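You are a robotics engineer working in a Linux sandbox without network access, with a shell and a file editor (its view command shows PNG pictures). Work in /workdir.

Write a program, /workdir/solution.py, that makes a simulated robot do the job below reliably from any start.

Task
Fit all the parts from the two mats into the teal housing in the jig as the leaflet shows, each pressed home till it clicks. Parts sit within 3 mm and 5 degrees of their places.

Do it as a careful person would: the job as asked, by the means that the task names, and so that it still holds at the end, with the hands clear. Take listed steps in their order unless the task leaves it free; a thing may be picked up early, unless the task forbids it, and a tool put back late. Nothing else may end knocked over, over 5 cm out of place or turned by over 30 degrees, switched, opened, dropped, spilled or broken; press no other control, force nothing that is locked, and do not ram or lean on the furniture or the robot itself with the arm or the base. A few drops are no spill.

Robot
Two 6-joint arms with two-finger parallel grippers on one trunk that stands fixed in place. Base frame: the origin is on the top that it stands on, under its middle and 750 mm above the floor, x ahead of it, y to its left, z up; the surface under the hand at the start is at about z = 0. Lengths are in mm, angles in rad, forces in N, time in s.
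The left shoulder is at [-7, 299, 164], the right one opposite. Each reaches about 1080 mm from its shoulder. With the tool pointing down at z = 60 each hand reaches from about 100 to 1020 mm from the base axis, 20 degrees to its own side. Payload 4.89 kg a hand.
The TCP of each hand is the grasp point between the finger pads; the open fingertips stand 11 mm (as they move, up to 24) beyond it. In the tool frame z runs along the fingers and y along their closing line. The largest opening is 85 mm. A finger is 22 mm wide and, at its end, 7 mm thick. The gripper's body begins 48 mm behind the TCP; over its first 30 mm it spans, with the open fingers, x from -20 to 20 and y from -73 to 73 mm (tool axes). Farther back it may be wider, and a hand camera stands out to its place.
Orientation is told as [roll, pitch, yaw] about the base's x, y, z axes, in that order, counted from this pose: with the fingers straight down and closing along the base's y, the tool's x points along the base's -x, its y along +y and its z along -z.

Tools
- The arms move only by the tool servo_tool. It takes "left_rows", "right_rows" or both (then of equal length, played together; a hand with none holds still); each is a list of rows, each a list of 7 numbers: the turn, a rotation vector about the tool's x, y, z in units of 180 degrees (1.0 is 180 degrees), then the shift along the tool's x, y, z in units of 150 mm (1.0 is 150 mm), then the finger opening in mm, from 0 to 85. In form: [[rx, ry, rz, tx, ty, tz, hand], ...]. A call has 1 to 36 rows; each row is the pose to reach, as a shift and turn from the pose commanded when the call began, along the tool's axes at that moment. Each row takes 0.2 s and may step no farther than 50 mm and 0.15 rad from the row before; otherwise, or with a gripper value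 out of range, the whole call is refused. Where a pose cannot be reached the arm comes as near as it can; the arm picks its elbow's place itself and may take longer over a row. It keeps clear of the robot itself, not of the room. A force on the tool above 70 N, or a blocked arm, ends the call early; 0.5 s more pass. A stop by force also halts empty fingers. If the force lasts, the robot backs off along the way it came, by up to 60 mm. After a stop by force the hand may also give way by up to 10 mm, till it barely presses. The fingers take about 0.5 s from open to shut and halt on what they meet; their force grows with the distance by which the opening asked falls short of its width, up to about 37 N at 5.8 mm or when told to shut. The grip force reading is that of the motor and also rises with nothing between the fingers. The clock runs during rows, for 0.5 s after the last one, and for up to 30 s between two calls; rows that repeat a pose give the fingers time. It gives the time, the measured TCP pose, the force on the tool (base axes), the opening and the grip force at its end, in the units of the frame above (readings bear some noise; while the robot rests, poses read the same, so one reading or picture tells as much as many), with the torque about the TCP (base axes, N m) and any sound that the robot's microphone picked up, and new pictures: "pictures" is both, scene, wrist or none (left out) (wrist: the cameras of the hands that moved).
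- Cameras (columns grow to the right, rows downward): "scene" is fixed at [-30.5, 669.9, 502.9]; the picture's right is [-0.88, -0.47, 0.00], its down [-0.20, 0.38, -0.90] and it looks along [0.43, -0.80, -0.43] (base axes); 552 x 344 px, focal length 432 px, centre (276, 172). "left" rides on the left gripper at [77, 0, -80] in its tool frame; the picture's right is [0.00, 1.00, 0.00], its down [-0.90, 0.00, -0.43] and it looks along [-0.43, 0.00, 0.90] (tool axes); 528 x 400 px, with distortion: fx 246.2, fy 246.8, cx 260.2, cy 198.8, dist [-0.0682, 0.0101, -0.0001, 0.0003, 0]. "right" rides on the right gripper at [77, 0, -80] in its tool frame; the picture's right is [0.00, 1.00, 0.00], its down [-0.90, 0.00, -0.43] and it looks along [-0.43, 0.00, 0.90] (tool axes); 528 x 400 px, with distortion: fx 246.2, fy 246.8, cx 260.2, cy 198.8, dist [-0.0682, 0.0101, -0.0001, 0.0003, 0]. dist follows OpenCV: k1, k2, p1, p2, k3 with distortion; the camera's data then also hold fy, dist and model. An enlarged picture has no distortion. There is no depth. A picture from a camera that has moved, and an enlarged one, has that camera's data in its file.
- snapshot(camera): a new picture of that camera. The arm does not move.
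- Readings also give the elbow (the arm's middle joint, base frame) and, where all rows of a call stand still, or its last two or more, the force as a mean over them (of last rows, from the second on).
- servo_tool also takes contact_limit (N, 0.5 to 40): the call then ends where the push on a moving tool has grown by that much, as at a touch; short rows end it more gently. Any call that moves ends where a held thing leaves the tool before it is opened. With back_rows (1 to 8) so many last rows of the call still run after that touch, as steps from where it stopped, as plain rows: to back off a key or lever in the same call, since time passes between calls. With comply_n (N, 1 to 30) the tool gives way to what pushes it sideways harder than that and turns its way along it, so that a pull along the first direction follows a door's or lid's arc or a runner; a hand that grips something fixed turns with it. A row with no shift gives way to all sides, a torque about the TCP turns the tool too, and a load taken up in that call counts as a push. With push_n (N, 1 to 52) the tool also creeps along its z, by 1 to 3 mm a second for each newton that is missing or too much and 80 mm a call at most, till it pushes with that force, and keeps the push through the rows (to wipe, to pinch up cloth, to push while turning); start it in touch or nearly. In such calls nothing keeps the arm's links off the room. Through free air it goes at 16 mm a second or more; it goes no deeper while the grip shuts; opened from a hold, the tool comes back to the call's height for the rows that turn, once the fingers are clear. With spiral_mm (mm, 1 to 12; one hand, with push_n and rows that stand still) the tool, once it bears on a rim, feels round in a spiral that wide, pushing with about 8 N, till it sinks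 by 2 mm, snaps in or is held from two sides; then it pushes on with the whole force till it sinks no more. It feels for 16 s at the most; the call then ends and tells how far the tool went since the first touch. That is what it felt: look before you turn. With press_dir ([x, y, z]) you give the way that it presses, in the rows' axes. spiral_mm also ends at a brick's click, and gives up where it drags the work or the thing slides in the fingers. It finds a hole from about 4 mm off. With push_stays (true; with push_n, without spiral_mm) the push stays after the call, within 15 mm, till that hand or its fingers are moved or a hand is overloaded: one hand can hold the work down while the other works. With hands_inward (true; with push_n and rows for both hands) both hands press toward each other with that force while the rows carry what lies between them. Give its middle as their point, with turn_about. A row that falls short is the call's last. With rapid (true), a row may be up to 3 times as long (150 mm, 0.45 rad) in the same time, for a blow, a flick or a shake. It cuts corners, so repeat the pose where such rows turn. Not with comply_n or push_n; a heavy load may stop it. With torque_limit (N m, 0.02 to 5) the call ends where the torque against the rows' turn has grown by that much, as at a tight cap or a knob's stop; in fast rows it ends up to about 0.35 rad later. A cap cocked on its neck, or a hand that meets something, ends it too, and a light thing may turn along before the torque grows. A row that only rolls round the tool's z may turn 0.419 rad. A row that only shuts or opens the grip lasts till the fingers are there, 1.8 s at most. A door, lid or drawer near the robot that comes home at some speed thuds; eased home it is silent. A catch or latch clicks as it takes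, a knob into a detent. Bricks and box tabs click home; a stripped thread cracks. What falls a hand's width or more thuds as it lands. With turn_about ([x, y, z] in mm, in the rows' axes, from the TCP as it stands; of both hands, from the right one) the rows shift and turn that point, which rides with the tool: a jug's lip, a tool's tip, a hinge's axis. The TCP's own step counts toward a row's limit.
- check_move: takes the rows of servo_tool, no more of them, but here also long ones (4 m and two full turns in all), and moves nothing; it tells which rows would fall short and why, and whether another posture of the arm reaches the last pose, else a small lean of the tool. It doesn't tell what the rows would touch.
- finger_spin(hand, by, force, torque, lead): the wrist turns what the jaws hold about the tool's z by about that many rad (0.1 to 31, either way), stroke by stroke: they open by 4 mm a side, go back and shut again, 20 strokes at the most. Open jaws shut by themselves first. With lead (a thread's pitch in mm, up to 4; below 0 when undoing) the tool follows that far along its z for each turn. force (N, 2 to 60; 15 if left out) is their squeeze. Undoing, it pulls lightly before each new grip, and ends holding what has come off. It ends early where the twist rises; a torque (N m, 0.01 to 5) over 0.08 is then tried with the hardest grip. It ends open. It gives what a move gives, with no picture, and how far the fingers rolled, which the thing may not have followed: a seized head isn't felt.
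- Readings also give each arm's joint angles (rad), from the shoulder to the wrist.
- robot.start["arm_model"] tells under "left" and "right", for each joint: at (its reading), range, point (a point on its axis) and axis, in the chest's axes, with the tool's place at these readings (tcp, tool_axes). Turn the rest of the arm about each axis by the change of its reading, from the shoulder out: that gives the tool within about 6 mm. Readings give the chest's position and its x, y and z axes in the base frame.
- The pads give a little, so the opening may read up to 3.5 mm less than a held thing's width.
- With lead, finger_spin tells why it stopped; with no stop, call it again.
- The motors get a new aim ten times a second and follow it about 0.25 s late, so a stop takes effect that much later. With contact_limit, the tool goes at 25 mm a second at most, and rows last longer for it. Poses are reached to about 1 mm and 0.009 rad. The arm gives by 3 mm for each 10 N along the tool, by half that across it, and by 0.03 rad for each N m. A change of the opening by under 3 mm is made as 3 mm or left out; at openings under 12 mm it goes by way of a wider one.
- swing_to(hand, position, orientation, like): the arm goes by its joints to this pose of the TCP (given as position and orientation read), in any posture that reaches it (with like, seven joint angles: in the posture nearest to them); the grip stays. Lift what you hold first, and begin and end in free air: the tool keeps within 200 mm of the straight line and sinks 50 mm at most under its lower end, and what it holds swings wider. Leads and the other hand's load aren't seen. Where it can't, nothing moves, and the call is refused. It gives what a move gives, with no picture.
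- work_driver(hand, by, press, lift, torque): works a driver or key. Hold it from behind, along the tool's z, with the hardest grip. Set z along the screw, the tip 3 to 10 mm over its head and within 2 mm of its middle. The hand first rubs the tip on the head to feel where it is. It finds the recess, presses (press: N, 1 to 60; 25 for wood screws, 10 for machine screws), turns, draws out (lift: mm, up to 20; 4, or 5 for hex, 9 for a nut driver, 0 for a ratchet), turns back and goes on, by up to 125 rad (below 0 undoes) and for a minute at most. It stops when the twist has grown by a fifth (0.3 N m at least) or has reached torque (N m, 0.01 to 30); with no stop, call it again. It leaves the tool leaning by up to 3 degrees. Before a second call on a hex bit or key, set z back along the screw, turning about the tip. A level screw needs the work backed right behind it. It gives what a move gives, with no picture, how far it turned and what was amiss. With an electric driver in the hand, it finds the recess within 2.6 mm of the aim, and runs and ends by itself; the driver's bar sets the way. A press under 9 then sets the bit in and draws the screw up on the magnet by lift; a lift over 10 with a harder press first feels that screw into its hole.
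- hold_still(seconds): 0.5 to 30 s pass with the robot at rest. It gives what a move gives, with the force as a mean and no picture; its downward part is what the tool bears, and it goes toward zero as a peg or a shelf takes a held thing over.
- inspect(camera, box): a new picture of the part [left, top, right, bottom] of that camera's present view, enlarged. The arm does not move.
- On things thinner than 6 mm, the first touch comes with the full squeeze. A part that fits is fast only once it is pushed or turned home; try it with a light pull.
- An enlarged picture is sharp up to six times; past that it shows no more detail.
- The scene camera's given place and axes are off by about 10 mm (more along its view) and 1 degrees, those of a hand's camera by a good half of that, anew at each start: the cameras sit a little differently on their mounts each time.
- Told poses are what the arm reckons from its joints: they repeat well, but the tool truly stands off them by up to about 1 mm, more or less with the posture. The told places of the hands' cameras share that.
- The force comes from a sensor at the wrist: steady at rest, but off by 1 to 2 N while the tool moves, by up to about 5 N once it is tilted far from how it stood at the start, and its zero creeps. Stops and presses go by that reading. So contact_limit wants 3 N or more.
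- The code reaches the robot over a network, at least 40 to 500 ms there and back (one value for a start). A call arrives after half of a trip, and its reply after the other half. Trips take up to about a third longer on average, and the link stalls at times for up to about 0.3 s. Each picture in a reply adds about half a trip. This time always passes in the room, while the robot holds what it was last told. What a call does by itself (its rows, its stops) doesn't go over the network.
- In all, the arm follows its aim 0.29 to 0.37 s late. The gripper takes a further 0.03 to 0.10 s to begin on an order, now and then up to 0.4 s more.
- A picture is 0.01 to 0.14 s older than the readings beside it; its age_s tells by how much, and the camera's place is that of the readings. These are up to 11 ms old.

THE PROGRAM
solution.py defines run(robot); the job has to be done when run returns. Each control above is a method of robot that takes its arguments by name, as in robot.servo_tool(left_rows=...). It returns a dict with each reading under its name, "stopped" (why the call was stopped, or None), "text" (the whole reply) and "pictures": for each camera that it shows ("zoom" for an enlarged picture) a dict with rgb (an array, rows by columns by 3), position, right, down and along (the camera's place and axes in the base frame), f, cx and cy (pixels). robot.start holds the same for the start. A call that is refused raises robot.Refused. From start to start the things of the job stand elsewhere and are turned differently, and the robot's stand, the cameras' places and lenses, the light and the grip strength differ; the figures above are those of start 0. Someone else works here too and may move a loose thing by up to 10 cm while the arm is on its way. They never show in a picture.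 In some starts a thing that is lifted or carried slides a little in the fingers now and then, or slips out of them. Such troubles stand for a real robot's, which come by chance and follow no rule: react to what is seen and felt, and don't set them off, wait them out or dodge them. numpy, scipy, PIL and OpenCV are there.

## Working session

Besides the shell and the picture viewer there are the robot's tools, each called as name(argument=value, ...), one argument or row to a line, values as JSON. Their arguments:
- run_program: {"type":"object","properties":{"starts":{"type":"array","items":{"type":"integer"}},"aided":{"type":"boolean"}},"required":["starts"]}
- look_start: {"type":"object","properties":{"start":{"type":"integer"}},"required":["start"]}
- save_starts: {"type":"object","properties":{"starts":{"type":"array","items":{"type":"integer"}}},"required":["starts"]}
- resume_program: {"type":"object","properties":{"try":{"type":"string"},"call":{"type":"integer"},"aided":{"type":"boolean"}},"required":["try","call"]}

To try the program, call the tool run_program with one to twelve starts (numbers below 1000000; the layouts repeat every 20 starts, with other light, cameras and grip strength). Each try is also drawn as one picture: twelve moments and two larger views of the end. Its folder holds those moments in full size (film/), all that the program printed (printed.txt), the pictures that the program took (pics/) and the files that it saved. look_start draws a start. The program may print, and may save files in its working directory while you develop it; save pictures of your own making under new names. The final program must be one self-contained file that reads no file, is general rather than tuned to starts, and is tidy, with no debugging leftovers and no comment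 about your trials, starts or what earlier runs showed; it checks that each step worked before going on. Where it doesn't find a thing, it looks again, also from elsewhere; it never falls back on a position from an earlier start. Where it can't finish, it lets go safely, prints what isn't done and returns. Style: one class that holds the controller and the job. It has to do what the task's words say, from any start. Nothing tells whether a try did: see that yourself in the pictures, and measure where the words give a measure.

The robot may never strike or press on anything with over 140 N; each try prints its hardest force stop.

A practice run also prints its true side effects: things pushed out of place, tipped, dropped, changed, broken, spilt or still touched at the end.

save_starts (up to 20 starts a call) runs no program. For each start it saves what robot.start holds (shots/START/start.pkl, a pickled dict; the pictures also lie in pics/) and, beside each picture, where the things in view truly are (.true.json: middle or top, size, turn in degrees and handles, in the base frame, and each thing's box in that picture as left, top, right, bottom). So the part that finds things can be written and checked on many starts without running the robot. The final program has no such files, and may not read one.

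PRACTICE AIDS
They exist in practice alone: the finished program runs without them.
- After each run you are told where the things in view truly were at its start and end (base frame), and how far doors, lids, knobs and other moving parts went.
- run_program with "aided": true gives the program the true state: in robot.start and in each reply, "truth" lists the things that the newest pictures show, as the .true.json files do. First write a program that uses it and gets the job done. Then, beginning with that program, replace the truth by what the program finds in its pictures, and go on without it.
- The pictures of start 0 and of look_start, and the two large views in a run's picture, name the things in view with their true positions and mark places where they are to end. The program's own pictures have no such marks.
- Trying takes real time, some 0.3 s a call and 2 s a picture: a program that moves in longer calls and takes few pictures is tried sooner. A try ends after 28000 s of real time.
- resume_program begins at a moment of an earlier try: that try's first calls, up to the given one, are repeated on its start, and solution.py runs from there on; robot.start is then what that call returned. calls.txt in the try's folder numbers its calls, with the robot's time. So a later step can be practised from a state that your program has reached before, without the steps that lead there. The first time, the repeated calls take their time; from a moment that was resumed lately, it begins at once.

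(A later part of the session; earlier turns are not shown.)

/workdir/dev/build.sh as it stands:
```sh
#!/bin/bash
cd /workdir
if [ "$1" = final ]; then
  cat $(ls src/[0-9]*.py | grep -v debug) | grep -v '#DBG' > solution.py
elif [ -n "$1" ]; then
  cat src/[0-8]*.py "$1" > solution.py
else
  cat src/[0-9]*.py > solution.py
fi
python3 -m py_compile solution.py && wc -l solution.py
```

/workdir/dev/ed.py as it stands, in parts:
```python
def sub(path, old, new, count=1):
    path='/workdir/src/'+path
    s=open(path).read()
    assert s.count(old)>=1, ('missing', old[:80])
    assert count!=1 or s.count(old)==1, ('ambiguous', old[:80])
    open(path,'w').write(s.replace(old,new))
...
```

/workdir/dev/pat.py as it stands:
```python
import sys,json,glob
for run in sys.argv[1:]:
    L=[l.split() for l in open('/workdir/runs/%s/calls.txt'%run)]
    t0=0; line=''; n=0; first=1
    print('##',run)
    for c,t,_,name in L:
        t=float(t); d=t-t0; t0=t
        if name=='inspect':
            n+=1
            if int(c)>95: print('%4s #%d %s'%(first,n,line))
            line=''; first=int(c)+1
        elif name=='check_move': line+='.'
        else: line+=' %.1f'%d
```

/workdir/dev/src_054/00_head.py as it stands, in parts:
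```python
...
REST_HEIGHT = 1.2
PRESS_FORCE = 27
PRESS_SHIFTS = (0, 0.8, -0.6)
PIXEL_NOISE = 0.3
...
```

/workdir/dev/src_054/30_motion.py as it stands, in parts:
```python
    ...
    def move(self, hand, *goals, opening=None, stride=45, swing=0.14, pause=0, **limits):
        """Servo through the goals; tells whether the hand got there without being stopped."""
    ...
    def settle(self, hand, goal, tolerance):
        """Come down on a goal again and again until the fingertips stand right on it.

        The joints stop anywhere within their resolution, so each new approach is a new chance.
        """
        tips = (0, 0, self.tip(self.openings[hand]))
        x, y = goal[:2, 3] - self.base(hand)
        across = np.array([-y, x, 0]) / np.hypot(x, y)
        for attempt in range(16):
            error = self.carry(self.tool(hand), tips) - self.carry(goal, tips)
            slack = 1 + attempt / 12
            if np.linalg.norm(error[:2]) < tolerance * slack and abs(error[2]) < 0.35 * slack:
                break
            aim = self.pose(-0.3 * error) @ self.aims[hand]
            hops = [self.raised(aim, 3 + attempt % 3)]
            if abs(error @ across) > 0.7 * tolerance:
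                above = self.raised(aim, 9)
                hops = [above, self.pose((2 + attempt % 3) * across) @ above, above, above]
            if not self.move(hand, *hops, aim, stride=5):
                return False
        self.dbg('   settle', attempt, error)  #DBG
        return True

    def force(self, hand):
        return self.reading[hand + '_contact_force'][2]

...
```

```bash
cd /workdir; grep -B4 -A3 'passed its limit' runs/0[345]*/log.txt | cut -c1-190; sed -i 's/int(c)>95/True/' dev/pat.py; python3 dev/pat.py 054_start82 | head -32 | cut -c1-100 > /tmp/a; python3 dev/pat.py 055_start82 | head -32 | cut -c1-100 > /tmp/b; paste /tmp/a /tmp/b | column -t -s$'\t'; python3 dev/pat.py 055_start82 | tail -4
```

```text
runs/033_start22/log.txt-    ! c190 stopped in row 8 (left hand): the force on the tool changed by as much as w {}
runs/033_start22/log.txt-  look #14 c195 0.95 [149.97 -18.47   1.66] deg[-2.2 -0.4 -0.2]
runs/033_start22/log.txt-  again #15 c198 1.00 [149.87 -18.72   1.84] deg[-1.3 -0.3 -0. ]
runs/033_start22/log.txt-  support -69.48 69.24 15.00
runs/033_start22/log.txt:    ! c199 stopped in row 3 (left hand): the force on the tool passed its limit at 70  {}
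runs/033_start22/log.txt-    ! c200 stopped in row 1 (left hand): the force on the tool changed by as much as w {}
runs/033_start22/log.txt-  inhand #16 c205 0.15 [ 2.79 -4.35  0.02] deg[-0.1  0.  -0.3]
runs/033_start22/log.txt-  look #17 c213 1.00 [149.63 -28.51   1.45] deg[-0.2  0.6  1.9]
--
runs/037_start3/log.txt-  grip 17.70 24.70 [-0.1, 0.0, 0.4] c1521
runs/037_start3/log.txt-  inhand #346 c1527 0.94 [-0.85 -0.12 -0.15] deg[ 2.8  0.2 -0. ]
runs/037_start3/log.txt-    ! c1529 stopped in row 3 (right hand): the force on the tool changed by as much as  {}
runs/037_start3/log.txt-  lower 3.04 stopped in row 3 (right hand): the force on the tool changed by as much as was asked; the commanded pose now lies on the row's line, as far along as the 
runs/037_start3/log.txt:    ! c1536 stopped in row 2 (right hand): the force on the tool passed its limit at 74 {}
runs/037_start3/log.txt-  release [ 2.    2.17 17.67] deg[ 0.9 -0.3 -0.3] [-0.8, 0.6, 9.9]
runs/037_start3/log.txt-  look #347 c1540 0.00 [ 344.08 -112.24   18.74] deg[-0.   0.2 -2.8]
runs/037_start3/log.txt-  peaks card reader 0.52(357,-79,25) 0.43(358,-83,25) 0.36(283,-72,51) 0.33(281,-77,51) 0.33(292,-70,51)
--
runs/037_start3/log.txt-  grip 17.10 20.30 [-0.3, 0.6, 3.0] c1685
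runs/037_start3/log.txt-  inhand #393 c1689 0.80 [-0.21 -0.14  1.63] deg[-2.2 -0.5  0.9]
runs/037_start3/log.txt-    ! c1691 stopped in row 2 (right hand): the force on the tool changed by as much as  {}
runs/037_start3/log.txt-  lower 4.23 stopped in row 2 (right hand): the force on the tool changed by as much as was asked; the commanded pose now lies on the row's line, as far along as the 
runs/037_start3/log.txt:    ! c1700 stopped in row 7 (right hand): the force on the tool passed its limit at 78 {}
runs/037_start3/log.txt-  release [ 0.48  0.79 15.  ] deg[1.6 0.5 0.4] [-0.8, -0.7, 9.3]
runs/037_start3/log.txt-  look #394 c1704 0.62 [ 355.07 -119.81   19.29] deg[10.  0. -4.]
runs/037_start3/log.txt-  lies [ 1.98 -1.08  1.75] deg[10.1 -0.2 -4. ] miss 3.12
--
runs/037_start3/log.txt-    ! c1757 stopped in row 5 (right hand): the force on the tool changed by as much as  {}
runs/037_start3/log.txt-  lower 2.28 stopped in row 5 (right hand): the force on the tool changed by as much as was asked; the commanded pose now lies on the row's line, as far along as the 
runs/037_start3/log.txt-   settle 15 [0.48 0.2  2.9 ]
runs/037_start3/log.txt-  release [0.37 0.24 5.11] deg[ 0.4 -0.3  0.1] [-2.0, -0.2, 36.3]
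runs/037_start3/log.txt:    ! c1776 stopped in row 4 (right hand): the force on the tool passed its limit at 70 {}
runs/037_start3/log.txt-  peaks card reader 0.68(385,-137,0) 0.34(386,-131,0) 0.30(285,-89,51) 0.29(288,-77,51) 0.29(288,-85,51)
runs/037_start3/log.txt-  bare 0.46(384,-129)[16.  3. 17.] 0.40(378,-136)[17.  3. 16.]
runs/037_start3/log.txt-  look #409 c1789 0.94 [ 383.7  -136.57   25.78] deg[-0.2  0.5 -1.8]
--
runs/037_start3/log.txt-  grip 17.10 19.80 [0.6, 0.7, 1.1] c1848
runs/037_start3/log.txt-  inhand #423 c1852 0.85 [0.15 0.01 2.53] deg[-4.   0.2 -0. ]
runs/037_start3/log.txt-    ! c1854 stopped in row 3 (left hand): the force on the tool changed by as much as w {}
runs/037_start3/log.txt-  lower 7.08 stopped in row 3 (left hand): the force on the tool changed by as much as was asked; the commanded pose now lies on the row's line, as far along as the t
runs/037_start3/log.txt:    ! c1865 stopped in row 7 (left hand): the force on the tool passed its limit at 76  {}
runs/037_start3/log.txt-  release [-0.01 -0.82 16.89] deg[-1.5  0.1 -0.2] [-0.4, 0.2, 1.5]
runs/037_start3/log.txt-  look #424 c1869 0.62 [ 355.79 -113.88   23.72] deg[-4.3 -0.8 -0.7]
runs/037_start3/log.txt-  lies [2.86 4.94 5.45] deg[-4.3 -0.9 -0.7] miss 5.81
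--
runs/037_start3/log.txt-  look #428 c1899 0.94 [ 351.38 -118.54   25.8 ] deg[0.3 0.5 0.2]
runs/037_start3/log.txt-  lies [-1.56  0.27  7.53] deg[0.2 0.4 0.2] miss 1.61
runs/037_start3/log.txt-  poke [ 0.   0.  23.6] 0.00 0
runs/037_start3/log.txt-   settle 15 [ 0.25 -0.65  2.23]
runs/037_start3/log.txt:    ! c1925 stopped in row 2 (left hand): the force on the tool passed its limit at 71  {}
runs/037_start3/log.txt-  press 5.9:5 5.8:7 5.8:12 5.8:14 5.7:18 5.7:21 7.1:-43 6.9:-37 6.8:-34 6.6:-30 6.6:-28 6.1:-25 6.0:-21 5.9:-18 c1932
runs/037_start3/log.txt-  look #429 c1936 0.94 [ 352.57 -120.02   25.51] deg[0.6 0.5 0.1]
runs/037_start3/log.txt-  lies [-0.36 -1.2   7.24] deg[0.5 0.4 0.1] miss 1.26
--
runs/037_start3/log.txt-  grip 72.80 14.50 [-0.1, 0.9, 1.4] c2268
runs/037_start3/log.txt-  inhand #462 c2272 0.91 [-1.09 -1.26 -0.14] deg[0.2 0.2 0. ]
runs/037_start3/log.txt-    ! c2274 stopped in row 3 (right hand): the force on the tool changed by as much as  {}
runs/037_start3/log.txt-  lower 4.57 stopped in row 3 (right hand): the force on the tool changed by as much as was asked; the commanded pose now lies on the row's line, as far along as the 
runs/037_start3/log.txt:    ! c2283 stopped in row 7 (right hand): the force on the tool passed its limit at 77 {}
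runs/037_start3/log.txt-  release [ 1.23  0.55 15.1 ] deg[-0.4  5.1  1. ] [5.1, 1.4, 8.6]
runs/037_start3/log.txt-  look #463 c2287 0.52 [ 303.08 -111.01   16.99] deg[-0.2 -5.2  0.8]
runs/037_start3/log.txt-  look #464 c2290 0.47 [ 302.63 -106.2    17.6 ] deg[-0.5 -4.7  0.8]
--
runs/037_start3/log.txt-  grip 72.80 16.30 [-0.7, 0.7, 1.5] c2314
runs/037_start3/log.txt-  inhand #472 c2318 0.94 [-0.67 -0.99  0.03] deg[-0.3  0.6 -0. ]
runs/037_start3/log.txt-    ! c2320 stopped in row 3 (right hand): the force on the tool changed by as much as  {}
runs/037_start3/log.txt-  lower 4.52 stopped in row 3 (right hand): the force on the tool changed by as much as was asked; the commanded pose now lies on the row's line, as far along as the 
runs/037_start3/log.txt:    ! c2329 stopped in row 7 (right hand): the force on the tool passed its limit at 70 {}
runs/037_start3/log.txt-  release [ 0.62  0.52 14.53] deg[-0.3  5.3  0.3] [0.0, -0.4, 11.9]
runs/037_start3/log.txt-  look #473 c2333 0.36 [ 302.38 -109.88   17.24] deg[ 0.1 -5.2  0.3]
runs/037_start3/log.txt-  peaks battery 0.60(303,-110,25) 0.53(309,-110,25) 0.51(303,-115,25) 0.47(297,-109,0) 0.45(299,-102,51)
--
runs/037_start3/log.txt-  grip 72.80 15.80 [-0.5, 0.6, 1.8] c2352
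runs/037_start3/log.txt-  inhand #480 c2356 0.96 [-0.38 -1.13 -0.21] deg[-0.3  0.5 -0. ]
runs/037_start3/log.txt-    ! c2358 stopped in row 2 (right hand): the force on the tool changed by as much as  {}
runs/037_start3/log.txt-  lower 4.50 stopped in row 2 (right hand): the force on the tool changed by as much as was asked; the commanded pose now lies on the row's line, as far along as the 
runs/037_start3/log.txt:    ! c2366 stopped in row 7 (right hand): the force on the tool passed its limit at 70 {}
runs/037_start3/log.txt-  release [ 0.74  0.02 14.67] deg[-0.2  5.3  0.7] [2.2, 2.3, 6.5]
runs/037_start3/log.txt-  look #481 c2370 0.52 [ 302.94 -111.21   17.15] deg[-0.1 -5.2  0.7]
runs/037_start3/log.txt-  look #482 c2373 0.51 [ 303.23 -107.15   17.11] deg[-3.9  4.9 -0.3]
--
runs/037_start3/log.txt-  grip 72.80 15.70 [-0.7, 0.7, 1.7] c2641
runs/037_start3/log.txt-  inhand #537 c2645 0.93 [-0.81 -1.42  0.09] deg[-0.1  0.3  0. ]
runs/037_start3/log.txt-    ! c2647 stopped in row 3 (right hand): the force on the tool changed by as much as  {}
runs/037_start3/log.txt-  lower 4.57 stopped in row 3 (right hand): the force on the tool changed by as much as was asked; the commanded pose now lies on the row's line, as far along as the 
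runs/037_start3/log.txt:    ! c2656 stopped in row 7 (right hand): the force on the tool passed its limit at 73 {}
runs/037_start3/log.txt-  release [-0.25 -0.09 14.55] deg[-0.3  5.4  1. ] [3.1, -0.4, 12.1]
runs/037_start3/log.txt-  look #538 c2660 0.53 [ 301.68 -111.26   17.27] deg[ 0.  -5.1  1.1]
runs/037_start3/log.txt-  look #539 c2663 0.48 [ 301.24 -106.59   18.1 ] deg[-0.5 -4.7  1. ]
--
runs/037_start3/log.txt-  grip 72.80 15.20 [0.0, 1.0, 1.2] c2735
runs/037_start3/log.txt-  inhand #557 c2739 0.94 [-1.   -0.96 -0.18] deg[-0.6  0.1 -0. ]
runs/037_start3/log.txt-    ! c2741 stopped in row 3 (right hand): the force on the tool changed by as much as  {}
runs/037_start3/log.txt-  lower 4.52 stopped in row 3 (right hand): the force on the tool changed by as much as was asked; the commanded pose now lies on the row's line, as far along as the 
runs/037_start3/log.txt:    ! c2750 stopped in row 7 (right hand): the force on the tool passed its limit at 75 {}
runs/037_start3/log.txt-  release [ 4.8   1.58 18.24] deg[-0.1  4.1  0.7] [1.6, 2.2, 10.8]
runs/037_start3/log.txt-  look #558 c2756 0.58 [ 306.87 -109.31   22.53] deg[ 0.4 -2.   0.6]
runs/037_start3/log.txt-  look #559 c2759 0.53 [ 305.   -105.91   15.84] deg[-0.   4.9  0.3]
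--
runs/037_start3/log.txt-  grasp [ -0.   -16.6   12.18] deg[ 20.2  20.2 -88.3] 44.00
runs/037_start3/log.txt-    ! c2955 stopped in row 21 (left hand): the force on the tool changed by as much as  {}
runs/037_start3/log.txt-  bite 10.72 True -0.90
runs/037_start3/log.txt-  grip 45.00 11.50 [-1.5, -0.1, 2.7] c2957
runs/037_start3/log.txt:    ! c2966 stopped in row 2 (left hand): the force on the tool passed its limit at 70  {}
runs/037_start3/log.txt-    ! c2967 stopped in row 2 (left hand): the force on the tool changed by as much as w {}
runs/037_start3/log.txt-  peaks charging coil 0.58(304,-106,0) 0.50(296,-105,0) 0.46(301,-101,0) 0.44(299,-110,51) 0.40(302,-195,51)
runs/037_start3/log.txt-  bare
--
runs/037_start5/log.txt-  grip 17.90 23.40 [-1.0, 0.7, 0.7] c1216
runs/037_start5/log.txt-  inhand #273 c1220 0.89 [-0.37  0.62 -0.08] deg[0.3 0.2 2. ]
runs/037_start5/log.txt-    ! c1222 stopped in row 3 (right hand): the force on the tool changed by as much as  {}
runs/037_start5/log.txt-  lower 3.58 stopped in row 3 (right hand): the force on the tool changed by as much as was asked; the commanded pose now lies on the row's line, as far along as the 
runs/037_start5/log.txt:    ! c1230 stopped in row 7 (right hand): the force on the tool passed its limit at 78 {}
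runs/037_start5/log.txt-  release [ 1.24  1.29 16.56] deg[ 1.5  0.4 -0.4] [-1.5, 0.8, 4.9]
runs/037_start5/log.txt-  look #274 c1234 0.94 [356.3  -72.55  37.9 ] deg[ 6.7  0.1 -2.7]
runs/037_start5/log.txt-  lies [ 1.6  -3.42 19.57] deg[ 6.8  0.1 -2.7] miss 4.35
--
runs/037_start5/log.txt-  grip 72.80 16.10 [-0.2, -0.8, 0.5] c1492
runs/037_start5/log.txt-  inhand #363 c1498 0.91 [ 0.25 -0.54  1.77] deg[-1.  -1.1  0.1]
runs/037_start5/log.txt-    ! c1500 stopped in row 3 (left hand): the force on the tool changed by as much as w {}
runs/037_start5/log.txt-  lower 6.63 stopped in row 3 (left hand): the force on the tool changed by as much as was asked; the commanded pose now lies on the row's line, as far along as the t
runs/037_start5/log.txt:    ! c1510 stopped in row 2 (left hand): the force on the tool passed its limit at 71  {}
runs/037_start5/log.txt-  release [ 1.08 -0.1  16.76] deg[-1.8  2.4 -0.5] [3.4, 1.3, 6.4]
runs/037_start5/log.txt-  look #364 c1514 0.32 [308.15 -60.79  17.39] deg[ 0.5 -3.7 -0.1]
runs/037_start5/log.txt-  peaks battery 0.58(310,-64,25) 0.53(310,-58,0) 0.51(316,-63,51) 0.48(301,-58,0) 0.44(250,-49,51)
--
runs/038_start10/log.txt-  look #51 c230 1.00 [254.96 -95.25  17.45] deg[ 0.6 -0.3  1.3]
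runs/038_start10/log.txt-  lies [0.44 0.45 1.28] deg[ 0.6 -0.3  1.2] miss 0.82
runs/038_start10/log.txt-  poke [ 0.   0.  23.6] 0.00 0
runs/038_start10/log.txt-   settle 0 [ 0.16 -0.22 -0.08]
runs/038_start10/log.txt:    ! c241 stopped in row 2 (right hand): the force on the tool passed its limit at 70 {'heard': 'snap'}
runs/038_start10/log.txt-  press 2.4:-0 1.3:2 1.1:6 1.0:9 0.8:14 0.7:18 0.7:22 0.2:1snap c241
runs/038_start10/log.txt-  look #52 c245 1.00 [254.88 -95.17  15.24] deg[-4.4  0.1  1.1]
runs/038_start10/log.txt-  lies [ 0.36  0.54 -0.94] deg[-4.3  0.1  0.9] miss 0.81
 777 #117  2.1.. 1.4
 782 #118  1.5 3.0 2.2 1.2 2.0 2.0. 4.2
 791 #119  1.2 1.8 2.2 1.6. 1.7
 798 #120 . 3.6 1.5 1.2 1.2 1.2 1.2 1.2 1.2 1.3 1.8. 1.4bash: column: command not found
```

```bash
cd /workdir; sed -n '/== charging board/,/RESULT/p' runs/055_start75/log.txt | cut -c1-170; grep -hE 'lower .* stopped' runs/03[159]*/log.txt runs/055*/log.txt | wc -l;  grep -hE 'lower ' runs/03[159]*/log.txt runs/055*/log.txt | wc -l; cat > dev/e12.py <<'EOF'

def run(robot):
    print({k: v for k, v in robot.start.items() if k in ('stopped', 'stops so far', 'heard', 'clock', 'left_contact_force', 'left_position')})
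EOF
dev/build.sh dev/e12.py
```

```text
== charging board 203.60 c158
  look #30 c164 0.84 [153.28 330.66  12.61] deg[ 0.2 -3.4  8.6]
  nogrip right
  peaks charging board 0.73(153,330,0) 0.45(159,331,51) 0.35(152,338,51) 0.34(161,323,51) 0.33(153,323,25)
  bare
  peaks charging board 0.60(152,330,0) 0.31(339,361,0) 0.30(338,356,0) 0.30(242,513,0) 0.29(158,331,0)
  bare
  look #39 c703 0.91 [153.35 330.54  12.43] deg[ 0.6 -5.2  8.7]
  cost 15.38 direct False spare 10 onward -0.00
  again #40 c832 0.92 [153.47 330.57  13.29] deg[0.  0.8 8.7]
  support 9.86 -0.15 0.41 0.00
  grasp [ -0.  -12.   19.7] deg[ 0.  0. 90.] 28.00
   settle 0 [-0.07  0.22  0.11]
  bite 3.69 False 0.10
  grip 28.10 20.80 [0.3, 0.2, 0.4] c836
  aside [341.8  98.5  25.7] 61.66 0.14 c842
  peaks charging board 0.72(346,108,25) 0.38(355,102,51) 0.35(351,115,51) 0.34(342,114,51) 0.34(342,103,25)
  bare 0.72(347,108)[28.  39.   3.4] 0.40(350,113)[28.  39.   3.4]
  look #45 c856 1.00 [347.66 108.88   3.76] deg[ -1.1   1.7 -28.7]
  cost 18.84 direct True spare 10 onward -0.00
  again #46 c1087 0.00 [347.97 108.98  13.76] deg[  0.    0.  -30.4]
  peaks charging board 0.56(275,106,25) 0.49(278,102,51) 0.43(281,110,51) 0.36(282,98,51) 0.33(283,104,51)
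  bare 0.50(273,106)[28.  39.   3.4]
  look #51 c1096 0.94 [272.1  106.57   3.45] deg[ -0.7   1.1 -49.5]
  cost 16.71 direct True spare 2 onward 0.00
  again #52 c1481 0.77 [271.79 106.49   3.93] deg[ -0.    0.3 -49.4]
  support 0.71 -0.34 0.37 0.00
  grasp [ 1.37 -0.   18.66] deg[ 13.5  -0.  179.5] 39.00
    ! c1483 stopped in row 14 (left hand): the force on the tool changed by as much as  {}
  bite 4.85 True 1.00
  grip 38.90 17.80 [0.0, 0.0, 0.9] c1485
  inhand #53 c1489 0.65 [-1.05  0.44 -1.05] deg[-0.3  0.2 -0.1]
  lower 9.32 None
   settle 3 [-0.15 -0.03 -0.21]
  release [-0.16 -0.03  9.12] deg[0.2 0.  0. ] [-0.8, 0.4, 1.0]
  look #54 c1506 0.97 [245.69 514.92  16.67] deg[-0.3  0.9  0.2]
  lies [ 0.14 -0.19  1.39] deg[-0.3  0.9  0.2] miss 0.31
  poke [-3.53  0.   25.8 ] 0.30 0
   settle 0 [0.03 0.23 0.11]
  press 2.4:0 1.2:2 0.9:6 0.7:10 0.3:13 -0.5:17snap c1525
  look #55 c1529 0.95 [245.36 515.04  15.19] deg[-0.9 -0.3  0.1]
  lies [-0.19 -0.07 -0.09] deg[-0.9 -0.3  0.1] miss 0.23
RESULT charging board True
5
634
1457 solution.py
```

resume_program(
  try="054_start82",
  call=346,
)

```text
start 82: the program ran to its end; ended at 532 s after 0 calls; force stops 1, the hardest at 70 N; side effects: nh selfie is still touched; picture: runs/056_start82/film.png
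truly, at the start (base frame, mm): main camera middle [414.0, 160.0, 15.0], turned -80.0 degrees; wide-angle camera middle [405.0, 213.0, 14.0], turned -80.0 degrees; earpiece speaker middle [396.0, 265.0, 14.0], turned -80.0 degrees; selfie camera middle [388.0, 312.0, 14.0], turned -80.0 degrees; headphone socket middle [311.0, 301.0, 14.0], turned -80.0 degrees; mainboard middle [351.0, -163.0, 13.0], turned -82.0 degrees; battery pack middle [325.0, 155.0, 14.0], turned -80.0 degrees; side key module middle [270.0, -206.0, 13.0], turned -82.0 degrees; aerial module middle [276.0, -254.0, 13.0], turned -82.0 degrees; buzzer motor middle [223.0, 185.0, 13.0], turned -80.0 degrees; loudspeaker middle [232.0, 130.0, 14.0], turned -80.0 degrees; charging board middle [163.0, -188.0, 14.0], turned -82.0 degrees; card reader middle [360.0, -231.0, 12.0], turned -82.0 degrees; charging coil middle [321.0, 240.0, 12.0], turned -80.0 degrees; link board middle [254.0, -160.0, 12.0], turned -82.0 degrees; short cover plate middle [180.0, -269.0, 12.0], turned -82.0 degrees
truly, at the end (base frame, mm): main camera middle [375.0, 4.0, 15.0], turned -88.0 degrees; wide-angle camera middle [354.0, 4.0, 15.0], turned -90.0 degrees; earpiece speaker middle [380.0, -19.0, 14.0], turned -90.0 degrees; selfie camera middle [380.0, -36.0, 14.0], turned -90.0 degrees; headphone socket middle [311.0, 301.0, 14.0], turned -80.0 degrees; mainboard middle [354.0, -31.0, 13.0], turned -90.0 degrees; battery pack middle [325.0, 155.0, 14.0], turned -80.0 degrees; buzzer motor middle [223.0, 185.0, 13.0], turned -80.0 degrees; loudspeaker middle [232.0, 130.0, 14.0], turned -80.0 degrees; charging board middle [245.0, -34.0, 14.0], turned -90.0 degrees; card reader middle [360.0, -231.0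, 12.0], turned -82.0 degrees; charging coil middle [321.0, 240.0, 12.0], turned -80.0 degrees; short cover plate middle [180.0, -269.0, 12.0], turned -82.0 degrees; long cover plate middle [210.0, 262.0, 12.0], turned -80.0 degrees; teal housing middle [308.0, -20.0, 15.0], turned -90.0 degrees; scuffed housing middle [473.0, -20.0, 5.0], turned 3.0 degrees
{'stopped': 'stopped in row 2 (left hand): the force on the tool passed its limit at 70 N (the readings are from after the stop); the commanded pose is now the measured one', 'clock': 531.7, 'left_position': [378.4, -35.5, 42.4], 'left_contact_force': [-1.7, -2.5, -0.9], 'heard': 'snap', 'stops so far': '1, the hardest at 70 N'}
```

```bash
cd /workdir; python3 - <<'EOF'
exec(open('dev/ed.py').read())
sub('30_motion.py', """            if not self.move(hand, *hops, aim, stride=5):
                return False
""", """            if not self.move(hand, *hops, aim, stride=5) or self.force(hand) > BLOCKED_FORCE:
                return False
""")
sub('00_head.py', """PRESS_FORCE = 27
""", """BLOCKED_FORCE = 15
PRESS_FORCE = 27
""")
EOF
dev/build.sh final; awk 'length>100' solution.py; grep -nE 'dbg|DBG|pickle|open\(|start [0-9]|trial' solution.py; cp solution.py dev/final_057.py; rm -rf dev/src_057; cp -r src dev/src_057
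python3 - <<'EOF'
import ast,re
src=open('/workdir/solution.py').read(); t=ast.parse(src)
names=[n.name for n in ast.walk(t) if isinstance(n,ast.FunctionDef)]
consts=[x.id for n in t.body if isinstance(n,ast.Assign) for tg in n.targets for x in ast.walk(tg) if isinstance(x,ast.Name)]
imports=[(a.asname or a.name) for n in t.body if isinstance(n,(ast.Import,ast.ImportFrom)) for a in n.names]
print('unused:',[n for n in names+consts+imports if len(re.findall(r'\b%s\b'%n,src))<2])
print('classes:',[n.name for n in t.body if isinstance(n,ast.ClassDef)])
EOF
tail -75 solution.py
```

```text
1353 solution.py
unused: ['__init__']
classes: ['Assembler']
        self.lift(hand, 25, stride=5)

    def seat(self, hand, part):
        """Set right a part that lies at its place and press it; tells whether it is home."""
        tolerance, presses = 1.4, 0
        part.failures.append('seat')
        for _ in range(9):
            found = self.look_in_housing(hand, part)
            if not found or self.clicked and found.miss < 3:
                break
            self.clicked = False
            if found.miss > tolerance or presses:
                self.slide(part, found, wiggle=min(presses, 1))
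                tolerance += 0.3
                if not presses:
                    continue
            if not self.clicked:
                self.press(hand, part, PRESS_SHIFTS[presses % len(PRESS_SHIFTS)])
            presses += 1
        if found and self.clicked:
            self.proofs.append(found.view)
        return self.clicked

    def bring(self, part, found):
        """Get a part to its place, or a step nearer to that; tells whether it is there."""
        if found.part is part and 'seat' not in part.failures[-1:]:
            error = np.linalg.inv(self.housings[found.hand] @ part.home) @ found.pose
            if np.linalg.norm(error[:2, 3]) < 8 and np.linalg.norm(self.turn_of(error)) < 0.3:
                return True
        if self.pick(found):
            if self.held.direct:
                return self.set_down(part)
            self.set_aside(part, found.part)
        return False

    def fit(self, part):
        """Bring a part home, starting over from wherever it lies after a mishap."""
        self.clicked = False
        for _ in range(14):
            found = self.find(part)
            if not found:
                break
            if self.bring(part, found) and self.seat(found.hand, part):
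                return True
            print(f'The {part.name} is not home yet; looking for it again.')
        return False

    def prepare(self):
        """Find the housing and the mats; tells whether a hand can work there."""
        self.jig = self.find_jig()
        if self.jig is not None:
            for hand in sorted(HANDS, key=lambda hand: hand in self.parked):
                self.calibrate(hand, self.jig)
        if self.housings:
            self.scan_mats()
        return bool(self.housings)

    def run(self):
        try:
            for part in self.parts if self.prepare() else []:
                if not self.fit(part):
                    break
                self.fitted.append(part.name)
                self.stamp_part(self.relief, part)
        except self.robot.Refused as refusal:
            print('The robot refused a move:', refusal)
        self.let_go()
        for hand in HANDS:
            self.park(hand)
        missing = [part.name for part in self.parts if part.name not in self.fitted]
        print('Not fitted: ' + ', '.join(missing) if missing else 'All parts clicked home.')


def run(robot):
    Assembler(robot).run()
```

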